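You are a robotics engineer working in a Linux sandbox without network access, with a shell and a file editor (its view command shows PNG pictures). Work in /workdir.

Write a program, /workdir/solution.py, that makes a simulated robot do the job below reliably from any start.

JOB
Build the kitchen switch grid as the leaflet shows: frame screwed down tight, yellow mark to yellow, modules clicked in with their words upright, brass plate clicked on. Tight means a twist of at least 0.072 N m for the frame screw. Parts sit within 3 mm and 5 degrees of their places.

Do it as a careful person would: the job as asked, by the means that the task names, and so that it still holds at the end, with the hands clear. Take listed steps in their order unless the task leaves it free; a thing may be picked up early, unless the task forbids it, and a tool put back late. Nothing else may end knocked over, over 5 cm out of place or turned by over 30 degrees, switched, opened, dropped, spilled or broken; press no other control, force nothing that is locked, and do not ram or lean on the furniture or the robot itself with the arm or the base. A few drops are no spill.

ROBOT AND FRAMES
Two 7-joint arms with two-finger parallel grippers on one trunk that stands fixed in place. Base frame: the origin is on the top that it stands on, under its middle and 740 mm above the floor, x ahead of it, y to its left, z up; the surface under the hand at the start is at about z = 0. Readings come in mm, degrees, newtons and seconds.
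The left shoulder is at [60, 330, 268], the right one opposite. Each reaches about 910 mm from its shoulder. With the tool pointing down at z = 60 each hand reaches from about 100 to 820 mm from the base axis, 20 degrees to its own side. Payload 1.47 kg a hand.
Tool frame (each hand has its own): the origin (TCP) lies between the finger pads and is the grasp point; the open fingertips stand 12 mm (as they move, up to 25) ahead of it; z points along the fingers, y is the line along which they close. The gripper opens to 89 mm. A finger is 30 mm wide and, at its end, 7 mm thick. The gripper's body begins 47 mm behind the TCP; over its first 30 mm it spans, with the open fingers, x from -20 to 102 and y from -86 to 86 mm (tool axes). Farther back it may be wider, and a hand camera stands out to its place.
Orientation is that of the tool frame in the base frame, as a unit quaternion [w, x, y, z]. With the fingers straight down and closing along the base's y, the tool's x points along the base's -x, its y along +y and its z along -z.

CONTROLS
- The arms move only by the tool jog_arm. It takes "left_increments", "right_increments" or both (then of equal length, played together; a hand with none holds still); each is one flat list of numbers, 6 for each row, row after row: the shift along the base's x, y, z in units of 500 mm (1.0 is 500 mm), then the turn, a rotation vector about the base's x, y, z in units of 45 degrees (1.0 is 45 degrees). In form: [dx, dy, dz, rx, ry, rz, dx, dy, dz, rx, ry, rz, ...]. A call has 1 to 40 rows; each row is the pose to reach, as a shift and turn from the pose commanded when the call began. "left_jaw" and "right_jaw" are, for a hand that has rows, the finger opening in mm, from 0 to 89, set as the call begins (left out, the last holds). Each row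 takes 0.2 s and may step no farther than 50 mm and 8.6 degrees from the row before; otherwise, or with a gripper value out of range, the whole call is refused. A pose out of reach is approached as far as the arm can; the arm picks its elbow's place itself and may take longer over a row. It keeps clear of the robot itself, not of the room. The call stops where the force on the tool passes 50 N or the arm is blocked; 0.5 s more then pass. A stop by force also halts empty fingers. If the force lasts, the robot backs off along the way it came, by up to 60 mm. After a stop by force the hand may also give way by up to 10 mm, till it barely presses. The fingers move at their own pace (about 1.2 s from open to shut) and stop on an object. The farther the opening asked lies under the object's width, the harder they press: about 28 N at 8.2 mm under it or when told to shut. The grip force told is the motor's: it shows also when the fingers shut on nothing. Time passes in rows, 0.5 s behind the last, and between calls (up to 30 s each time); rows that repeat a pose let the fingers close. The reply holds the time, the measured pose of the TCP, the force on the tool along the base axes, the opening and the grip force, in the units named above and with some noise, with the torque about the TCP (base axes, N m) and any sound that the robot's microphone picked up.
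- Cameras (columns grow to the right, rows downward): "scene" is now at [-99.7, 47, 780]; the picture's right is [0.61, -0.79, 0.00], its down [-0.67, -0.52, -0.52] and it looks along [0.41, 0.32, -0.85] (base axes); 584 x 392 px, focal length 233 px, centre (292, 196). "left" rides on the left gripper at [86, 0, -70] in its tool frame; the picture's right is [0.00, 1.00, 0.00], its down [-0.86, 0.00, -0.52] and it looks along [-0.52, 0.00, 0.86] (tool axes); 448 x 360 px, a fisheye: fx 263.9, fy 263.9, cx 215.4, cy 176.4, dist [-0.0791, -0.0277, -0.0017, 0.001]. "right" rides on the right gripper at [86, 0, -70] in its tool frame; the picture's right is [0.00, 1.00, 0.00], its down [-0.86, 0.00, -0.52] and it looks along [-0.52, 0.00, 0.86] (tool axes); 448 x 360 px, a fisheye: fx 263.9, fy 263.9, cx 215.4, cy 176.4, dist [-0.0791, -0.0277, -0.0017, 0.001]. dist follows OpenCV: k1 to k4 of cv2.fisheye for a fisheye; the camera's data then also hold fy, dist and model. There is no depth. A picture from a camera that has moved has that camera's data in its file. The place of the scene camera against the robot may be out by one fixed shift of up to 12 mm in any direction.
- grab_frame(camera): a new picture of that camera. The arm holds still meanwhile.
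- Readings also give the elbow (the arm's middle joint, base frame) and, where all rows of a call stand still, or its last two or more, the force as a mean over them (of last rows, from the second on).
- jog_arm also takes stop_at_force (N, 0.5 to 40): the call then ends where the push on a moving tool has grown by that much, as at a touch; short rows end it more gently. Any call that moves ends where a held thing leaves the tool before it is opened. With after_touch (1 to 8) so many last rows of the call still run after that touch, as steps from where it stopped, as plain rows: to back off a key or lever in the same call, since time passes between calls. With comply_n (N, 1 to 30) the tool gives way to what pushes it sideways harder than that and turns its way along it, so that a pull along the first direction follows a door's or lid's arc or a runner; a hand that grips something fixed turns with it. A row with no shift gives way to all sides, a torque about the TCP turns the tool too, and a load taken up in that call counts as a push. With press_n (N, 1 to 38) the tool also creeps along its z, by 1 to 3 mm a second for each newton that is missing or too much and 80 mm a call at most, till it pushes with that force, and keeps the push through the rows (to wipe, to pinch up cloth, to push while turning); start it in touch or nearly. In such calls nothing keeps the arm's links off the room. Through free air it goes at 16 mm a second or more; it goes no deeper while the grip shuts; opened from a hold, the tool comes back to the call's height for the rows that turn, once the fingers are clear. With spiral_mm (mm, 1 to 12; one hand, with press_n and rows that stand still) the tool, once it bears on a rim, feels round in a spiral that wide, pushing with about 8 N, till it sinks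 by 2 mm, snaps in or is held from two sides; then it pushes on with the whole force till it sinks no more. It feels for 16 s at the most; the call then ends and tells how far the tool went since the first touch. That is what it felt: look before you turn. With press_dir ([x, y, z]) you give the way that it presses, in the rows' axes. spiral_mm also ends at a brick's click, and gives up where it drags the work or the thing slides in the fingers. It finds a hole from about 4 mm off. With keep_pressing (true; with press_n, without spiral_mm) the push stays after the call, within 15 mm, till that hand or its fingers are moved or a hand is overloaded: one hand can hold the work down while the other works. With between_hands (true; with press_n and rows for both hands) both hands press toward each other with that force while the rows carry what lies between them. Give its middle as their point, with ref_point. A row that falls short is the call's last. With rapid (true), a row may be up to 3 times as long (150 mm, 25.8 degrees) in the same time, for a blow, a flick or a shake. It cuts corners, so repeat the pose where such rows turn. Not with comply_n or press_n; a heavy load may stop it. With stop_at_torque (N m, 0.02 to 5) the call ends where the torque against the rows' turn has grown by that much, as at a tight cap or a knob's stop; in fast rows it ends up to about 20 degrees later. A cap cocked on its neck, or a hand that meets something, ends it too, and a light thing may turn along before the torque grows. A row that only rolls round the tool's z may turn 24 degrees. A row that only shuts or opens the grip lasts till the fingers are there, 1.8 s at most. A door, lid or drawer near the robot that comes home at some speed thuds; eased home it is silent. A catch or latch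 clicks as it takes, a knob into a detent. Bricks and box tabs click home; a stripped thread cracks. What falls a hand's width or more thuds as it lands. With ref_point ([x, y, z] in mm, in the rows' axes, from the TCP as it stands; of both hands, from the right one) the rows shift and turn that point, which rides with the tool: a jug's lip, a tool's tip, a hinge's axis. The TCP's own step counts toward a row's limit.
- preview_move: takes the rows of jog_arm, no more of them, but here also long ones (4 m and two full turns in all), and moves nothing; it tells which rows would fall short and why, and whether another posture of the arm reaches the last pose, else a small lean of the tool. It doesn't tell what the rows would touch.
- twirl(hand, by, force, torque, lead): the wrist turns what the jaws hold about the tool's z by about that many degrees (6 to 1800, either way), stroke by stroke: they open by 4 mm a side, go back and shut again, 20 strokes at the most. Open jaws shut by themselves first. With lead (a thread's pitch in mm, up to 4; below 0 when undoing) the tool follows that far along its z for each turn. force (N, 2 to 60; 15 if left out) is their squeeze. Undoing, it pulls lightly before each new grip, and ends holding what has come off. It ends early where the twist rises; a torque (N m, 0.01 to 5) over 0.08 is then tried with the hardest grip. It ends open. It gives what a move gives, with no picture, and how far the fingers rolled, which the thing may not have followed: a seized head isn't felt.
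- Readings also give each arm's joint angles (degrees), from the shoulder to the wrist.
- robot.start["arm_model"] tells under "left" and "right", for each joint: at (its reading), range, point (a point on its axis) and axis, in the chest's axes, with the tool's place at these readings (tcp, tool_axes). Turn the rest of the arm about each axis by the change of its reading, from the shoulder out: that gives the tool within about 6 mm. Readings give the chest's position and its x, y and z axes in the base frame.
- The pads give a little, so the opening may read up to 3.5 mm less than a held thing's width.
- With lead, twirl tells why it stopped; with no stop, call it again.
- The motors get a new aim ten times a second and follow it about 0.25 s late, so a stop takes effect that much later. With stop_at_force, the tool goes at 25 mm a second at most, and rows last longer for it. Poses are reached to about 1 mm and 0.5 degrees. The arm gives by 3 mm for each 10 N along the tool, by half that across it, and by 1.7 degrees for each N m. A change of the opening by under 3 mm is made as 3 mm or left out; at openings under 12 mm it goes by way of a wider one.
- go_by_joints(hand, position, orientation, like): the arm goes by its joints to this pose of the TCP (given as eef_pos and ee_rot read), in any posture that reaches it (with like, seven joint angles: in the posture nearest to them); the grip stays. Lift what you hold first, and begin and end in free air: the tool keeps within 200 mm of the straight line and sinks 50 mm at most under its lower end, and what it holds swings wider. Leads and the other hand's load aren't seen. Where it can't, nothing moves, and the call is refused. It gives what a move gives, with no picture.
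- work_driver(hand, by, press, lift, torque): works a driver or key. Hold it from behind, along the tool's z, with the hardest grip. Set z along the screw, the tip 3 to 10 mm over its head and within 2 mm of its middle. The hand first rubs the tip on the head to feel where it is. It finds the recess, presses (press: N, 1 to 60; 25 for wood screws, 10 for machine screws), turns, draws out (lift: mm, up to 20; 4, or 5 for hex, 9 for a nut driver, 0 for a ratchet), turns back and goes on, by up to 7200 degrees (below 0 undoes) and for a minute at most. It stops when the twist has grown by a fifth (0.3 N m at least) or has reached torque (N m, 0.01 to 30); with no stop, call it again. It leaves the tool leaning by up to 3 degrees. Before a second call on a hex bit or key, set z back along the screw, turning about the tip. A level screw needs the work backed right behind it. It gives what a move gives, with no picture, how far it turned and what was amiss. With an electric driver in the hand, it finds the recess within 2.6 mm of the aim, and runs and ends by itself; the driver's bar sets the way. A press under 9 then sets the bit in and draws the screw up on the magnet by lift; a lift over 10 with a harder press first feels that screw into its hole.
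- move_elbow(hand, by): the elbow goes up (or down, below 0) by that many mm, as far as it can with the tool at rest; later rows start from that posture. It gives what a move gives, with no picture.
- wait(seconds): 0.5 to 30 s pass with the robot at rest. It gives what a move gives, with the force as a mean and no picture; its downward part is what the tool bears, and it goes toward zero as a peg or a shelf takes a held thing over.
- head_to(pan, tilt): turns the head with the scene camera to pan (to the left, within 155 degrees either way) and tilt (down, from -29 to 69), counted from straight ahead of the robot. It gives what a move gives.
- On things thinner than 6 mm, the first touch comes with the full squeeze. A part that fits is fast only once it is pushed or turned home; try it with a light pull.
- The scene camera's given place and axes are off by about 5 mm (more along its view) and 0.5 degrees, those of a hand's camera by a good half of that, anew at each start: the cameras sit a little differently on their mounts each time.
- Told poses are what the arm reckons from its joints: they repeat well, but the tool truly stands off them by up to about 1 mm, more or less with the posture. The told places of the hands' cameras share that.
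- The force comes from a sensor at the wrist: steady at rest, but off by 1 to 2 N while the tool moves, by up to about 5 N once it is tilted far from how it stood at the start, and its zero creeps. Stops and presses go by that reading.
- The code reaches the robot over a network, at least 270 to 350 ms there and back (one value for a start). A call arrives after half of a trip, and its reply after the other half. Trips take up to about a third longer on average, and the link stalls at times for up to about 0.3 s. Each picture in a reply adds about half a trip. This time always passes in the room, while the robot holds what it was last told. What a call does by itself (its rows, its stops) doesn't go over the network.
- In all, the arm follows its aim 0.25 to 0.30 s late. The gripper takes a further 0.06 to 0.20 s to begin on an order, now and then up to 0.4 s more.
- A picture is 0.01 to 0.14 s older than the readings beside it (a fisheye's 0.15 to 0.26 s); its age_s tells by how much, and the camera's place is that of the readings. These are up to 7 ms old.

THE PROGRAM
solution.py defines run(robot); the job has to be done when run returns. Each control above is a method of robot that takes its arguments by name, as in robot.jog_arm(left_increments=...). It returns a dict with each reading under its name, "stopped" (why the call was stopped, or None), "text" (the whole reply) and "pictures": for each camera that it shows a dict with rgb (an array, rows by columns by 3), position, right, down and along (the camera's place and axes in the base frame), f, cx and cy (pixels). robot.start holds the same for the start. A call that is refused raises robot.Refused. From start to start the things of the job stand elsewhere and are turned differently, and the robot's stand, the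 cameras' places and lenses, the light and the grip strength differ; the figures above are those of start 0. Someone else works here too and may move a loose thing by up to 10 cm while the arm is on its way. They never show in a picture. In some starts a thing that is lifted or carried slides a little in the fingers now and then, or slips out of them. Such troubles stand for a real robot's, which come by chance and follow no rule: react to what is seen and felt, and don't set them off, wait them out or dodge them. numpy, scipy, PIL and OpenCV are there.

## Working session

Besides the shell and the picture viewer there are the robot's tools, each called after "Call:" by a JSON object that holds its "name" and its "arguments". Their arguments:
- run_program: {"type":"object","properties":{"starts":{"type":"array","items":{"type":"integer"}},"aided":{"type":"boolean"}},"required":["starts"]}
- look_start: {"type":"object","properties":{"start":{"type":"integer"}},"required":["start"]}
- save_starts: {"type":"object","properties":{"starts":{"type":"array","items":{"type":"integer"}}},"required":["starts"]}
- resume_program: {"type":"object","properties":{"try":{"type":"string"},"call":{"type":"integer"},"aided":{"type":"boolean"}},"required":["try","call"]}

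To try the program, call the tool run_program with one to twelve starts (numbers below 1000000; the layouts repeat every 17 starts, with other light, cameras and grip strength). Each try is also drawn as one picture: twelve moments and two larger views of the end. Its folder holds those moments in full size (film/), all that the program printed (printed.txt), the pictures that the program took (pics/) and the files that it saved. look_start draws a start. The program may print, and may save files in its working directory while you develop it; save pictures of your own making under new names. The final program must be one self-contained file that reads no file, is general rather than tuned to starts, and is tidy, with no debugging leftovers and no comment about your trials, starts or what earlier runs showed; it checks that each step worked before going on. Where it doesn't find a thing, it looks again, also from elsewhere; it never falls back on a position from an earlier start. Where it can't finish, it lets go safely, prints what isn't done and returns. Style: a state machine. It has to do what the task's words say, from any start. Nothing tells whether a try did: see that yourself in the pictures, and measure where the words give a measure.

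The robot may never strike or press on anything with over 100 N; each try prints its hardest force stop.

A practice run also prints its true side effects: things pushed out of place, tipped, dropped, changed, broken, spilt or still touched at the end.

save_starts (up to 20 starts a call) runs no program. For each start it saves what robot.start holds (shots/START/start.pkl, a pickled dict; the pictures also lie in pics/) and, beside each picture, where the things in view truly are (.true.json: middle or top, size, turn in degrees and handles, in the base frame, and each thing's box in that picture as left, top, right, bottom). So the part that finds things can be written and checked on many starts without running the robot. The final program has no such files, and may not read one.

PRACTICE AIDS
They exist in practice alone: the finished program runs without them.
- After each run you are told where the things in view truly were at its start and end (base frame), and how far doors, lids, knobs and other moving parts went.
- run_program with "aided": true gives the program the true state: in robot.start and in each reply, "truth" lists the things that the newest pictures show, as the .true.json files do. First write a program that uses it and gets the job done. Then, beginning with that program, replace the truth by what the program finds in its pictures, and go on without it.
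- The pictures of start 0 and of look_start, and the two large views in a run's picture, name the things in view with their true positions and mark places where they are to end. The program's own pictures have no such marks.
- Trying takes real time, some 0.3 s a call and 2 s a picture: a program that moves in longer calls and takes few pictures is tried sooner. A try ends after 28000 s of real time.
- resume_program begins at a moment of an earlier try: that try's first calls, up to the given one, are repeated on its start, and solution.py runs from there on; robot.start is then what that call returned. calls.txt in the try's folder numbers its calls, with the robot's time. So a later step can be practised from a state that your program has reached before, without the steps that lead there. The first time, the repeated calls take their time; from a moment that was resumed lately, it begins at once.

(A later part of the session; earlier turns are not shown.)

```bash
cd /workdir && ls && wc -l src/*.py && cat dev/build.sh && cat src/s00_head.py src/s10_arm.py
```

```text
__pycache__
dev
old
pics
runs
shots
solution.py
src
src_before_031
start0
sv
   92 src/s00_head.py
  118 src/s10_arm.py
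  307 src/s20_rig.py
  283 src/s30_sight.py
  215 src/s40_things.py
  362 src/s50_bench.py
  244 src/s60_hands.py
  195 src/s70_fit.py
  177 src/s80_job.py
 1993 total
#!/bin/bash
# build.sh [dev|final] [state.st STATE]
cd /workdir
if [ "$1" = final ]; then cat src/s*.py > solution.py; else cat src/s*.py dev/hook.py > solution.py; fi
if [ -n "$2" ]; then python3 - "$2" "$3" <<'PY'
import sys,pickle,base64
s=open('solution.py').read();b=base64.b64encode(pickle.dumps((pickle.load(open(sys.argv[1],'rb')),sys.argv[2]))).decode()
open('solution.py','w').write(s.replace('_RESUME = None',f'_RESUME = "{b}"'))
PY
fi
python3 -m py_compile solution.py && wc -l solution.py
"""Builds the kitchen switch grid: frame, two screws, six modules, brass plate.

Screws, modules and the driver lie on their sides, so one hand picks each up and hands it
to the other, which takes it end-on and fits it from above.  Lengths are in mm, angles in
degrees.  The box frame has x along a row of modules and y toward the yellow mark.
"""
import copy
import itertools
import re
from dataclasses import dataclass, replace
from enum import Enum, auto

import cv2
import numpy as np
from scipy.spatial.transform import Rotation

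HANDS = ('left', 'right')
OTHER = {'left': 'right', 'right': 'left'}
X, Y, Z = np.eye(3)


class Trouble(Exception):
    """A step did not work out; the state machine decides what to do about it."""


class Refusal(Trouble):
    """The robot would not make a move."""


class Askew(Trouble):
    """A thing lies so badly in the fingers that it has to be taken anew."""


# ---------------------------------------------------------------- poses (4 x 4 matrices)

def unit(v):
    v = np.asarray(v, float)
    return v / (np.linalg.norm(v, axis=-1, keepdims=True) + 1e-12)


def pose(position=(0, 0, 0), axes=None):
    T = np.eye(4)
    T[:3, 3] = position
    if axes is not None:
        T[:3, :3] = axes
    return T


def shift(x=0.0, y=0.0, z=0.0):
    return pose((x, y, z))


def turn(axis, degrees):
    return pose(axes=cv2.Rodrigues(unit(axis) * np.radians(degrees))[0])


def flat(x, y, yaw, z=0.0):
    return shift(x, y, z) @ turn(Z, yaw)


def inverse(T):
    return pose(-T[:3, :3].T @ T[:3, 3], T[:3, :3].T)


def apply(T, points):
    return np.asarray(points, float) @ T[:3, :3].T + T[:3, 3]


def heading(v):
    return float(np.degrees(np.arctan2(v[1], v[0])))


def wrap(degrees, period=360.0):
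    return (degrees + period / 2) % period - period / 2


def turn_between(A, B):
    """Rotation vector in degrees, about the base axes, that takes pose A to pose B."""
    return np.degrees(Rotation.from_matrix(B[:3, :3] @ A[:3, :3].T).as_rotvec())


def apart(A, B):
    return np.linalg.norm(A[:3, 3] - B[:3, 3]), np.linalg.norm(turn_between(A, B))


def down(position, yaw, tilt=0.0):
    """Tool pointing down with its camera looking along yaw; tilt leans the fingers that way."""
    return flat(*position[:2], yaw, position[2]) @ turn(Y, 180 - tilt)


def span(low, high, step):
    return np.arange(low, high + step / 2, step)


# ---------------------------------------------------------------- the robot's own shape

def chain(link, a, b, radius, count):
    return [(link, *p, radius) for p in np.linspace(a, b, count)]


# Balls (link, x, y, z, radius) that fill the right arm standing straight up; the left mirrors it.
ARM_BALLS = np.array(
    chain(0, (0, 0, 20), (0, 0, 140), 50, 4) + chain(1, (0, 0, 185), (0, 0, 268), 50, 3)
    + chain(2, (0, 72, 268), (0, 80, 385), 48, 4) + chain(2, (0, 40, 385), (0, 0, 385), 46, 2)
    + chain(2, (0, 0, 425), (0, 0, 465), 46, 2) + chain(3, (5, 0, 505), (52, 0, 561), 46, 3)
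    + chain(4, (52, -68, 561), (-25, -72, 695), 46, 4) + chain(4, (-25, -35, 695), (-25, 0, 700), 43, 2)
    + chain(5, (-25, 0, 745), (-25, 0, 785), 42, 2) + chain(5, (-25, -35, 825), (-25, -62, 903), 36, 3)
    + chain(6, (-25, -5, 903), (-60, 10, 903), 42, 2) + chain(6, (-101, 0, 890), (-101, 0, 980), 42, 4))
CAMERA = pose((86.3, 0, -69.9), np.transpose([(0, 1, 0), (-0.8557, 0, -0.5175), (-0.5175, 0, 0.8557)]))


def camera_pose(picture):
    axes = np.transpose([picture[axis] for axis in ('right', 'down', 'along')])
    return pose(picture['position'], Rotation.from_matrix(axes).as_matrix())


def finger_reach(opening):
    """How far the fingertips stand ahead of the TCP."""
    return float(np.interp(opening, (0, 20, 34, 45, 60, 75, 89), (23.6, 24.4, 24, 22.8, 20.2, 16.5, 11.4)))


def hand_balls(opening):
    """Balls (x, y, z, radius) in the tool frame that fill the gripper and its camera."""
    tip, half = finger_reach(opening), opening / 2
    balls = [(0, y, z, r) for y, z, r in ((0, -135, 42), (-18, -112, 38), (18, -112, 38), (0, -75, 26),
                                          (-32, -78, 26), (32, -78, 26))]
    balls += [(86, 0, -70, 21), (70, 0, -100, 14), (50, 0, -125, 14)]
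    for side in (-1, 1):
        balls += [(x, side * (half + 3.5), tip - 3.5, 3.5) for x in (-11.5, -6, 0, 6, 11.5)]
        balls += [(x, side * (half + 5.5), tip - z, 5.5) for x in (-9.5, 0, 9.5) for z in (14, 25, 36)]
        balls += [(x, side * (half + out), tip - z, 12) for x in (-6, 6)
                  for out, z in ((14, 50), (28, 60), (26 - half / 4, 80))]
    return np.array(balls, float)


POST_BALLS = np.array([(0, 0, 20, 52), (0, 0, 60, 40), (45, 0, 95, 28), (10, 0, 100, 32)]
                      + [(*p, 24) for p in np.linspace((0, 0, 130), (-150, 0, 760), 20)], float)


class Arm:
    """Kinematics of one arm, for many postures at once."""

    def __init__(self, model, chest):
        self.limits = np.array(model['range'], float)
        self.points = np.array(model['point']) + chest
        self.axes = unit(model['axis'])
        self.tool = pose(np.array(model['tcp']) + chest,
                         Rotation.from_matrix(np.transpose(model['tool_axes'])).as_matrix())
        upright = self.links(-np.array([model['at']], float))[0]
        self.points = np.array([apply(T, p) for T, p in zip(upright, self.points)])
        self.axes = np.array([T[:3, :3] @ a for T, a in zip(upright, self.axes)])
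        self.tool = upright[7] @ self.tool
        self.foot = self.points[0] * (1, 1, 0)
        self.sense = np.sign(self.axes.sum(1))

    def links(self, q):
        """Motion of the foot and the seven links away from the upright posture."""
        a = np.radians(q)[..., None, None]
        K = np.cross(np.eye(3), self.axes[:, None, :])
        R = np.eye(3) + np.sin(a) * K + (1 - np.cos(a)) * (K @ K)
        T = np.tile(np.eye(4), (len(q), 8, 1, 1))
        T[:, 1:, :3, :3] = R
        T[:, 1:, :3, 3] = self.points - np.einsum('njab,jb->nja', R, self.points)
        for j in range(2, 8):
            T[:, j] = T[:, j - 1] @ T[:, j]
        return T

    def tcp(self, q):
        return self.links(np.array([q], float))[0, 7] @ self.tool

    def solve(self, goals, start=None, swing=0.0):
        """Joint angles for the tool poses, and which of them are reached within the limits."""
        goals = np.asarray(goals)
        if start is None:
            out = goals[:, :3, 3] - 200 * goals[:, :3, 2] - self.foot
            q = np.tile([0, -15, swing, 130, 0, 65, 0.0], (len(goals), 1))
            q[:, 0] = np.degrees(np.arctan2(out[:, 1], out[:, 0])) * self.sense[0] - 0.8 * swing
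            now = self.links(q)[:, 7] @ self.tool
            x = np.einsum('nab,na->nb', now[:, :3, :3], goals[:, :3, 0])
            q[:, 6] = np.degrees(np.arctan2(x[:, 1], x[:, 0])) * self.sense[6]
        else:
            q = np.array(np.broadcast_to(start, (len(goals), 7)), float)
        for _ in range(22):
            T = self.links(q)
            now = T[:, 7] @ self.tool
            axes = np.einsum('njab,jb->nja', T[:, :7, :3, :3], self.axes)
            points = np.einsum('njab,jb->nja', T[:, :7, :3, :3], self.points) + T[:, :7, :3, 3]
            twist = Rotation.from_matrix(goals[:, :3, :3] @ now[:, :3, :3].transpose(0, 2, 1)).as_rotvec()
            error = np.c_[goals[:, :3, 3] - now[:, :3, 3], 200 * twist]
            J = np.concatenate([np.cross(axes, now[:, None, :3, 3] - points), 200 * axes], 2)
            J[:, 2] = 0
            step = J @ np.linalg.solve(J.transpose(0, 2, 1) @ J + 60 * np.eye(6), error[..., None])
            step = np.degrees(step[..., 0])
            q += step / np.maximum(1, np.abs(step).max(1, keepdims=True) / 25)
            q[:, 1::2] = np.clip(q[:, 1::2], self.limits[1::2, 0] + (3, 28, 3), self.limits[1::2, 1] - 3)
        if start is None:
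            q[:, ::2] = wrap(q[:, ::2])
        return q, (np.linalg.norm(error, axis=1) < 0.7) & (np.abs(q[:, ::2]) < 168).all(1)

    def balls(self, q, opening, load=None):
        """Centres, radii and link numbers of the balls of arm, gripper (7) and load (8)."""
        T = self.links(np.atleast_2d(q))
        hand = hand_balls(opening)
        link = np.r_[ARM_BALLS[:, 0], [7] * len(hand)]
        if load is not None:
            hand, link = np.r_[hand, load], np.r_[link, [8] * len(load)]
        centres = np.r_[ARM_BALLS[:, 1:4] * (1, self.sense[0], 1) + self.foot, apply(self.tool, hand[:, :3])]
        T = T[:, np.minimum(link, 7).astype(int)]
        centres = np.einsum('nkab,kb->nka', T[..., :3, :3], centres) + T[..., :3, 3]
        return centres, np.r_[ARM_BALLS[:, 4], hand[:, 3]], link
```

```bash
cd /workdir && cat src/s50_bench.py
```

```text
# ---------------------------------------------------------------- finding and measuring things

def tint(log_rgb):
    return log_rgb @ np.array([(1 / 3, 1, 0), (1 / 3, -1, 1), (1 / 3, 0, -1)], np.float32)


def closeness(log_rgb, colour):
    return np.exp(-(((tint(log_rgb) - colour[0]) / colour[1]) ** 2).sum(-1)).astype(np.float32)


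def best_views(views, point, count):
    """The nearest views that show the point."""
    showing = [view for view in views if view.sees(point[None])[0]]
    return sorted(showing, key=lambda view: np.linalg.norm(view.eye - point))[:count]


def yellowness(views, T, point):
    """How much yellower a thing is at a point than at the opposite one: above 0 at its yellow mark."""
    yellow = []
    for side in (T, T @ turn(Z, 180)):
        spots = apply(side, [np.add(point, (x, y, 0)) for x in range(-26, 27, 4) for y in (-3, 0, 3)])
        tones = [np.log(sample(view.image, view.project(spots[view.sees(spots)])))
                 for view in best_views(views, apply(side, point), 3)]
        yellow.append(np.median(tint(np.concatenate(tones))[:, 2]) if tones else None)
    return 0.0 if None in yellow else yellow[0] - yellow[1]


def word_below(module, view, T):
    """Above 0 if a module's word is upright: the print is then at the lower end and the boss at the upper."""
    def patch(xs, ys):
        return sample(view.image, view.project(apply(T, [[(x, y, 12.5) for x in xs] for y in ys])))

    ink, boss = [], []
    raised = span(-3, 3, 0.5) - 1.5 * np.sign(apply(inverse(T), view.eye)[0])
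    for end in (-1, 1):
        row = patch(span(-7, 7, 0.35), end * span(9.5, 12.5, 0.5)).mean((0, 2))
        ink.append(np.median(np.abs(2 * row[3:-3] - row[6:] - row[:-6])) + 0.05)
        boss.append(np.median(tint(np.log(patch(raised, end * span(5.5, 7, 0.5)))), (0, 1)))
    return np.log(ink[0] / ink[1]) + (boss[1] - boss[0]) @ module.boss


def screw_likeness(table, yaws):
    """For each yaw, how well a lying screw fits each place of a map: it is bluer than wood, and its head glints."""
    usual = cv2.medianBlur(np.uint8(np.clip(128 + 100 * table.colour, 0, 255)), int(17 / table.cell) | 1)
    detail = table.colour - (np.float32(usual) - 128) / 100
    light, blue = detail.mean(2), np.maximum(detail[..., 2] - detail[..., 0], 0)
    steel, glint = np.tanh(np.hypot(blue / 0.13, light / 0.8)), np.tanh(np.maximum(light, 0) / 0.5)
    xs = table.cell * span(-(19 // table.cell), 19 // table.cell, 1)
    grid = np.dstack(np.meshgrid(xs, xs)) @ table.axes[:, :2].T
    likes = []
    for yaw in yaws:
        along, across, _ = turn(Z, yaw)[:3, :3].T
        x, y, head = grid @ along, grid @ across, np.linalg.norm(grid - 10.2 * along - 4.2 * table.slant, axis=2)
        body = np.maximum(3.8 - head, 2 - np.hypot(x - np.clip(x, -10, 8), y))
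        window = np.hypot((x - 1) / 19, y / 10) < 1
        window = window / window.sum()
        match = spread = norm = 0
        for seen, depth, weight in ((steel, body, 1), (glint, 2.6 - head, 0.5)):
            wanted = np.tanh(depth / (0.8 + table.cell / 2))
            wanted -= (wanted * window).sum()
            match += weight * cv2.filter2D(seen, -1, wanted * window)
            spread += weight * (cv2.filter2D(seen ** 2, -1, window) - cv2.filter2D(seen, -1, window) ** 2)
            norm += weight * (wanted ** 2 * window).sum()
        likes.append(np.float32(match / np.sqrt(norm * (spread + 0.02))))
    return np.array(likes)


def settle(kind, views, point, radius, floors=(0,)):
    """How a thing lies whose patch of colour is near the point; gives (likeness, pose, rest)."""
    results = []
    for floor, (rank, rest) in itertools.product(floors, enumerate(kind.rests)):
        middle = apply(rest.pose, (0, 0, kind.middle))
        size = np.abs(np.array(kind.bulk) - (0, 0, kind.middle)).max()
        poses = [flat(*point[:2], yaw, floor) @ shift(-middle[0], -middle[1]) @ rest.pose
                 for yaw in range(0, rest.period, 4 if size > 60 else 12)]
        like, T = search(kind.shape, views, poses, radius, 3, freedoms(4, 4, 0.3, 0, 0, 6, axes=rest.pose[:3, :3].T))
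        results.append((like - 0.06 * (rank > 0), T, rest))
        leaning = fit(kind.shape, views, T, freedoms(5, 5, 8, 6, 6, 6), (8, 6, 4, 3, 2, 1.5))
        if np.hypot(*turn_between(T, leaning)[:2]) > 4:
            results.append((likeness(kind.shape, views, leaning)[0] - 0.06 * (rank > 0) - 0.12, leaning, rest))
    return max(results, key=lambda result: result[0])


def eye_on(point, distance, yaw, tilt):
    """The tool pose from which the hand's camera looks at a point."""
    T = down((0, 0, 0), yaw, tilt)
    return pose(point - apply(T @ CAMERA, (0, 0, distance))) @ T


class Bench:
    """What is known about the table and the things on it, and the ways to look at them."""

    def __init__(self, rig, things):
        self.rig, self.room, self.things = rig, rig.room, things
        self.box = self.leaflet = self.frame = None
        for hand in HANDS:
            self.room.put(hand + ' foot', pose(rig.arms[hand].foot),
                          [slab(66, 36, 0, 24), slab(36, 66, 0, 24), slab(55, 55, 0, 24), ((-100, -25, 0), (0, 25, 50))])
        self.room.put('post', pose(), [slab(42, 42, 0, 40)])

    def snap(self, camera):
        return View(self.rig, camera, self.rig.call('grab_frame', camera=camera)['pictures'][camera])

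    def look(self, point, distance, tilt=-28, yaws=(0, 60, -60, 110, -110, 180), hands=None):
        """A list with one picture of the point, or an empty one if no hand gets there."""
        for hand in hands or sorted(HANDS, key=lambda h: np.linalg.norm(self.rig.arms[h].foot - point)):
            try:
                self.rig.reach(hand, [[eye_on(point, distance, yaw, tilt)] for yaw in yaws], gap=25)
                return [self.snap(hand)]
            except Trouble:
                continue
        return []

    # -- the fixed things

    def set_box(self, T):
        self.box = flat(*T[:2, 3], heading(T[:3, 0]), np.clip(T[2, 3], -1, 1))
        self.room.put('box', self.box, BOX_BULK)
        self.room.put('bolts', self.box, BOLTS)

    def set_leaflet(self, T):
        self.leaflet = T
        self.room.put('leaflet', T @ LEAFLET_SLOPE, [((-220, -5, -120), (220, 315, 5))])
        wall = max(apply(inverse(self.box), T[:3, 3])[1] + 235, 420)
        self.room.put('wall', self.box, [((-1500, wall, 0), (1500, wall + 400, 1500))])

    def spot_box(self, view):
        """Find the box and the leaflet behind it in a picture of the head camera."""
        along = view.pose[:3, 2]
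        middle = view.eye - along * view.eye[2] / along[2]
        like, T = search(BOX, [view], [flat(*middle[:2], yaw) for yaw in range(0, 360, 10)], 200, 8,
                         freedoms(8, 8, 5, 0, 0, 5), 8)
        if like < 0.36:
            return False
        self.set_box(T)
        poses = [self.box @ flat(130, 200, yaw) for yaw in range(-12, 13, 3)]
        like, T = search(LEAFLET, [view], poses, 150, 10, freedoms(10, 10, 0, 0, 0, 3))
        self.set_leaflet(T)
        return like > 0.2

    def calibrate(self, views):
        """Find how the hand cameras sit on their mounts, from pictures of the box and the open fingers."""
        def place(x):
            for hand, twist in zip(HANDS, x[4:].reshape(2, 6)):
                self.rig.mounts[hand] = nudge(twist * (2, 2, 3, 0.2, 0.2, 0.2))
            return [box @ nudge(x[:4] @ freedoms(10, 10, 0.4, 0, 0, 3))] * len(views) \
                + [view.tools[view.camera] for view in views]

        def fingers(*_):
            return OPEN_FINGERS.marks[:, :3], OPEN_FINGERS.marks[:, 3:]

        near = best_views(views, apply(self.box, (0, 0, 40)), 6)
        box = search(BOX, near, [flat(*self.box[:2, 3], heading(self.box[:3, 0]) + yaw) for yaw in (0, 180)],
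                     24, 4, LEVEL)[1]
        if yellowness(views, box, BOX_MARK) < 0:
            box = box @ turn(Z, 180)
        box = adjust([(view, BOX.edges) for view in views] + [(view, fingers) for view in views],
                     place, 16, (14, 10, 6, 4, 2.5, 1.5, 1.5))[0]
        if likeness(BOX, near, box)[0] < 0.5:
            raise Trouble('the box does not show where it was expected')
        self.set_box(box)

    # -- the loose things

    def lay(self, thing, T, rest=None):
        thing.pose, thing.rest, thing.last = T, rest, apply(T, (0, 0, thing.kind.middle))
        self.room.put(thing.name, T, thing.kind.bulk)
        if thing.kind in (FRAME, PLATE) and thing.home is None and T[2, 3] > 25:
            self.room.put(thing.name + ' rest', flat(*T[:2, 3], heading(T[:3, 0])), BATTENS)

    def forget(self, thing):
        thing.pose = None
        self.room.drop(thing.name)

    def sweep(self, offset=0):
        """Pictures of the whole table; an offset gives others than the first time."""
        views = []
        for column, x in enumerate((-290, -80, 130, 340)):
            for y in (-210, -30, 150)[::1 if column % 2 else -1]:
                point = apply(self.box, (x + offset, y - abs(offset) / 2, 0))
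                views += self.look(point, 310, yaws=np.array([0, 60, -60, 110, -110, 180]) + offset)
        return views

    def chart(self, views, level, floors=(), around=None):
        T, size = (self.box @ shift(50, -30), (540, 350)) if around is None else (shift(*around[:2]), (170, 170))
        return TableMap(views, self.room, floors, T @ shift(z=level), *size, 1.5 if level < 5 else 3)

    @staticmethod
    def floors(thing):
        return [name for name in FLOORS if not name.startswith(thing.name)]

    def vacant(self, thing, table):
        """Where on a map a thing may lie; the bare table is likelier than the top of something."""
        gaps = [self.room.distance(table.points + (height - thing.kind.level) * Z, (thing.name + ' rest',))
                for height in (3, thing.kind.level)]
        return (np.min(gaps, 0) > 2) * (table.weight > 0.02) * np.where(table.floor, 0.85, 1)

    def lying_screws(self, thing, tables, step, where=1):
        """The places where a screw shows best on some maps of one patch, as (likeness, pose, rest)."""
        table, rest, yaws = tables[-1], SCREW.rests[0], range(0, 360, step)
        likes = np.mean([screw_likeness(each, yaws) for each in tables], 0)
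        middle = apply(rest.pose, (0, 0, SCREW.middle))
        return [(like, flat(*table.points[i][:2], yaws[likes[:, i[0], i[1]].argmax()], table.floor[i])
                 @ shift(-middle[0]) @ rest.pose, rest)
                for like, i in table.peaks(likes.max(0) * self.vacant(thing, table) * where, 3, 20)]

    def settle(self, thing, views, point, radius):
        """How a thing lies near a point, on the table or on whatever else is there; gives (likeness, pose, rest)."""
        if thing.kind is SCREW:
            tables = [TableMap([view], self.room, FLOORS, shift(*point[:2], SCREW.level), 36, 36, 0.75) for view in views]
            return self.lying_screws(thing, tables, 5, np.linalg.norm((tables[0].points - point)[..., :2], axis=2) < 16)[0]
        around = point + thing.kind.spot * np.array([0 * X, X, -X, Y, -Y])
        floors = [self.room.height(around, names) for names in (self.floors(thing), ['box'])]
        return settle(thing.kind, views, point, radius, np.unique(np.round(floors)))

    def candidates(self, thing, views, table):
        """Likely poses of a thing, the best first, as (score, pose, rest)."""
        kind, found = thing.kind, []
        if kind is SCREW:
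            return [entry for entry in self.lying_screws(thing, [table], 15) if entry[0] > 0.6 * kind.sure]
        alike, size = closeness(table.colour, thing.colour) * self.vacant(thing, table), kind.spot / table.cell
        peaks = table.peaks(blur(alike, 0.6 * size) - blur(alike, 1.8 * size), 4, 2.5 * kind.spot + 10)
        for merit, i in peaks:
            near = best_views(views, table.points[i], 3)
            if near and merit > max(0.1, 0.35 * peaks[0][0]):
                like, T, rest = self.settle(thing, near, table.points[i], max(7, 0.8 * kind.spot))
                if kind is FRAME and yellowness(views, T, FRAME_MARK) < 0:
                    T = T @ turn(Z, 180)
                if like > 0.5 * kind.sure:
                    found.append((merit * min(like, 2 * kind.sure), T, rest))
        return sorted(found, key=lambda entry: -entry[0])

    def survey(self, views):
        """Note where all things lie, the large and the plainly coloured ones first."""
        self.set_leaflet(search(LEAFLET, best_views(views, apply(self.leaflet, (0, 10, 15)), 5) or views,
                                [self.leaflet], 20, 5, freedoms(5, 5, 0, 0, 0, 1))[1])
        tables = {}
        for thing in sorted(self.things + [Thing('block', BLOCK, WOOD)],
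                            key=lambda thing: (-thing.kind.spot, thing.colour in (WHITE, BEIGE))):
            level = thing.kind.level
            if level not in tables:
                tables[level] = self.chart(views, level)
            for _, T, rest in self.candidates(thing, views, tables[level])[:1]:
                self.lay(thing, T, rest)

    def confirm(self, thing, views):
        """Measure a lying thing anew from close by; tells whether it is still about there."""
        before = thing.pose
        self.forget(thing)
        like, T, rest = self.settle(thing, views, thing.last, 9) if views else (0, None, None)
        if like < thing.kind.sure:
            return False
        if rest.period == 180 and apart(T, before)[1] > 90:
            T = T @ turn(Z, 180)
        if thing.kind is FRAME and yellowness(views, T, FRAME_MARK) < -0.2:
            T = T @ turn(Z, 180)
        self.lay(thing, T, rest)
        return True

    def find(self, thing, doubted=None):
        """Look for a thing: around where it was last, from two sides, then twice over the whole table.

        What shows at a doubted point is passed over till the last look.
        """
        searches = [(None, 0), (None, 70)]
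        if thing.last is not None and doubted is None:
            searches = [(thing.last * (1, 1, 0), 0), (thing.last * (1, 1, 0), 120)] + searches
        for count, (around, offset) in enumerate(searches, 1):
            views = self.sweep(offset) if around is None else \
                self.look(around, 300, yaws=np.array([0, 60, -60, 110, -110, 180]) + offset)
            table = self.chart(views, thing.kind.level, self.floors(thing), around)
            for _, T, rest in self.candidates(thing, views, table)[:3]:
                middle = apply(T, (0, 0, thing.kind.middle))
                if doubted is not None and count < len(searches) and np.linalg.norm(middle - doubted) < 25:
                    continue
                self.lay(thing, T, rest)
                distance = 130 + 2 * thing.kind.spot
                if self.confirm(thing, self.look(middle, distance, -10) or self.look(middle, 260, 0)):
                    return
        raise Trouble(f'the {thing.name} is nowhere to be seen')

    def see_seated(self, thing, hand):
        """Check from above that the frame or the plate is at its seat; gives its pose."""
        seat = self.seats(thing.kind, thing.seat)[0]
        for look in (lambda: [self.snap(hand)], lambda: self.look(seat[:3, 3], 240, -10, (90, -90, 45, -45))):
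            views = look()
            T = fit(thing.kind.shape, views, seat, freedoms(2, 2, 1, 1, 1, 1), (6, 3, 2, 1.5)) if views else seat
            if likeness(thing.kind.shape, views, T)[0] > thing.kind.sure and np.less(apart(T, seat), (3.5, 2)).all():
                return flat(*T[:2, 3], heading(T[:3, 0]), seat[2, 3])
        raise Trouble(f'the {thing.name} does not sit in its place')

    # -- held things

    def built(self):
        """The names of what belongs to the assembly."""
        return ['box', 'bolts'] + [thing.name for thing in self.things if thing.pose is not None and thing.rest is None]

    def seats(self, kind, seat):
        """The poses in which a thing of this kind is at its seat."""
        base = self.box @ shift(z=FRAME_HEIGHT) if self.frame is None else self.frame
        yaws = {FRAME: (0,), MODULE: (0,), PLATE: (0, 180)}.get(kind, range(0, 360, 30))
        return [base @ flat(*seat[:2], yaw, seat[2]) for yaw in yaws]

    def assembly(self):
        """The edges of what has been built so far, and their pose."""
        if self.frame is None:
            return BOX, self.box
        modules = [thing for thing in self.things if thing.kind is MODULE]
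        solids = [(np.add(low, thing.seat), np.add(high, thing.seat))
                  for thing in modules if thing.done for low, high in MODULE.bulk[1:3]]
        lines = outline(-73, 73, -73, 73, 0) + box_lines(solids) \
            + windows(10.8, 18.3, 0, [thing.seat[:2] for thing in modules if not thing.done])
        holes = [(*thing.seat, 2.5) for thing in self.things if thing.kind is SCREW and not thing.done]
        return Shape(4, lines, holes, solids=solids), self.frame

    def measure_held(self, thing, views, over_assembly):
        """Measure how a thing lies in the hand, whose own picture comes first.

        Each arm's reckoning is a little off.  Gives, for each view, the pose that takes true places
        to the places as that arm reckons them; without the assembly to go by, the holder's count as true.
        """
        kind, tool = thing.kind, views[0].tools[thing.hand]
        pivot = tool @ shift(z=finger_reach(thing.grip.width) - 5)
        held = inverse(pivot) @ tool @ thing.in_hand
        shape, base = self.assembly()
        free = freedoms(1.5, 0.3, 1.5, 1.5 if kind.spot > 30 else 0.4, 2, 0.4)

        def refine(slide):
            T = pivot @ nudge(slide) @ held
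            sights = [(view, kind.shape.edges) for view in views]
            sights += [(view.hide(T, kind.bulk), shape.edges) for view in views if over_assembly]

            def errors(x):
                twists = x[6:].reshape(-1, 6) * (1, 1, 0.7, 0.1, 0.1, 0.25)
                return [pose(T[:3, 3]) @ nudge(twist * (over_assembly or i > 0)) @ pose(-T[:3, 3])
                        for i, twist in enumerate(twists)]

            def place(x):
                offs = errors(x)
                true = inverse(offs[0]) @ pivot @ nudge(slide + x[:6] @ free) @ held
                return [off @ true for off in offs] + [off @ base for off in offs if over_assembly]

            poses = adjust(sights, place, 6 + 6 * len(views), (4, 3, 2, 1.5, 1.5))
            return max(likeness(kind.shape, [view], T)[0] for view, T in zip(views, poses)) \
                + np.mean([likeness(kind.shape, [view], T)[0] for view, T in zip(views, poses)]), poses

        like, poses = refine(np.zeros(6))
        if kind is not SCREW or over_assembly and thing.misses:    # a screw is too small to be sought without need
            pitches = span(-14, 14, 2) if kind.spot > 15 else span(-24, 24, 6)
            T = search(kind.shape, views, [pivot @ turn(Y, pitch) @ held for pitch in pitches], 9, 1.5,
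                       freedoms(2, 1, 2, 0.5, 4, 0.5, axes=held[:3, :3].T), plane=(tool[:3, 0], tool[:3, 2]))[1]
            slid = inverse(pivot) @ T @ inverse(held)
            other = refine(np.array([slid[0, 3], 0, slid[2, 3], 0, turn_between(pose(), slid)[1], 0]))
            if other[0] > like + 0.2:
                like, poses = other
        if like < 0.5 * kind.sure and kind is not SCREW:
            raise Trouble(f'the {thing.name} does not show in the {thing.hand} hand')
        thing.in_hand = inverse(tool) @ poses[0]
        return [T @ inverse(base) for T in poses[len(views):]] if over_assembly else \
            [T @ inverse(poses[0]) for T in poses]
```

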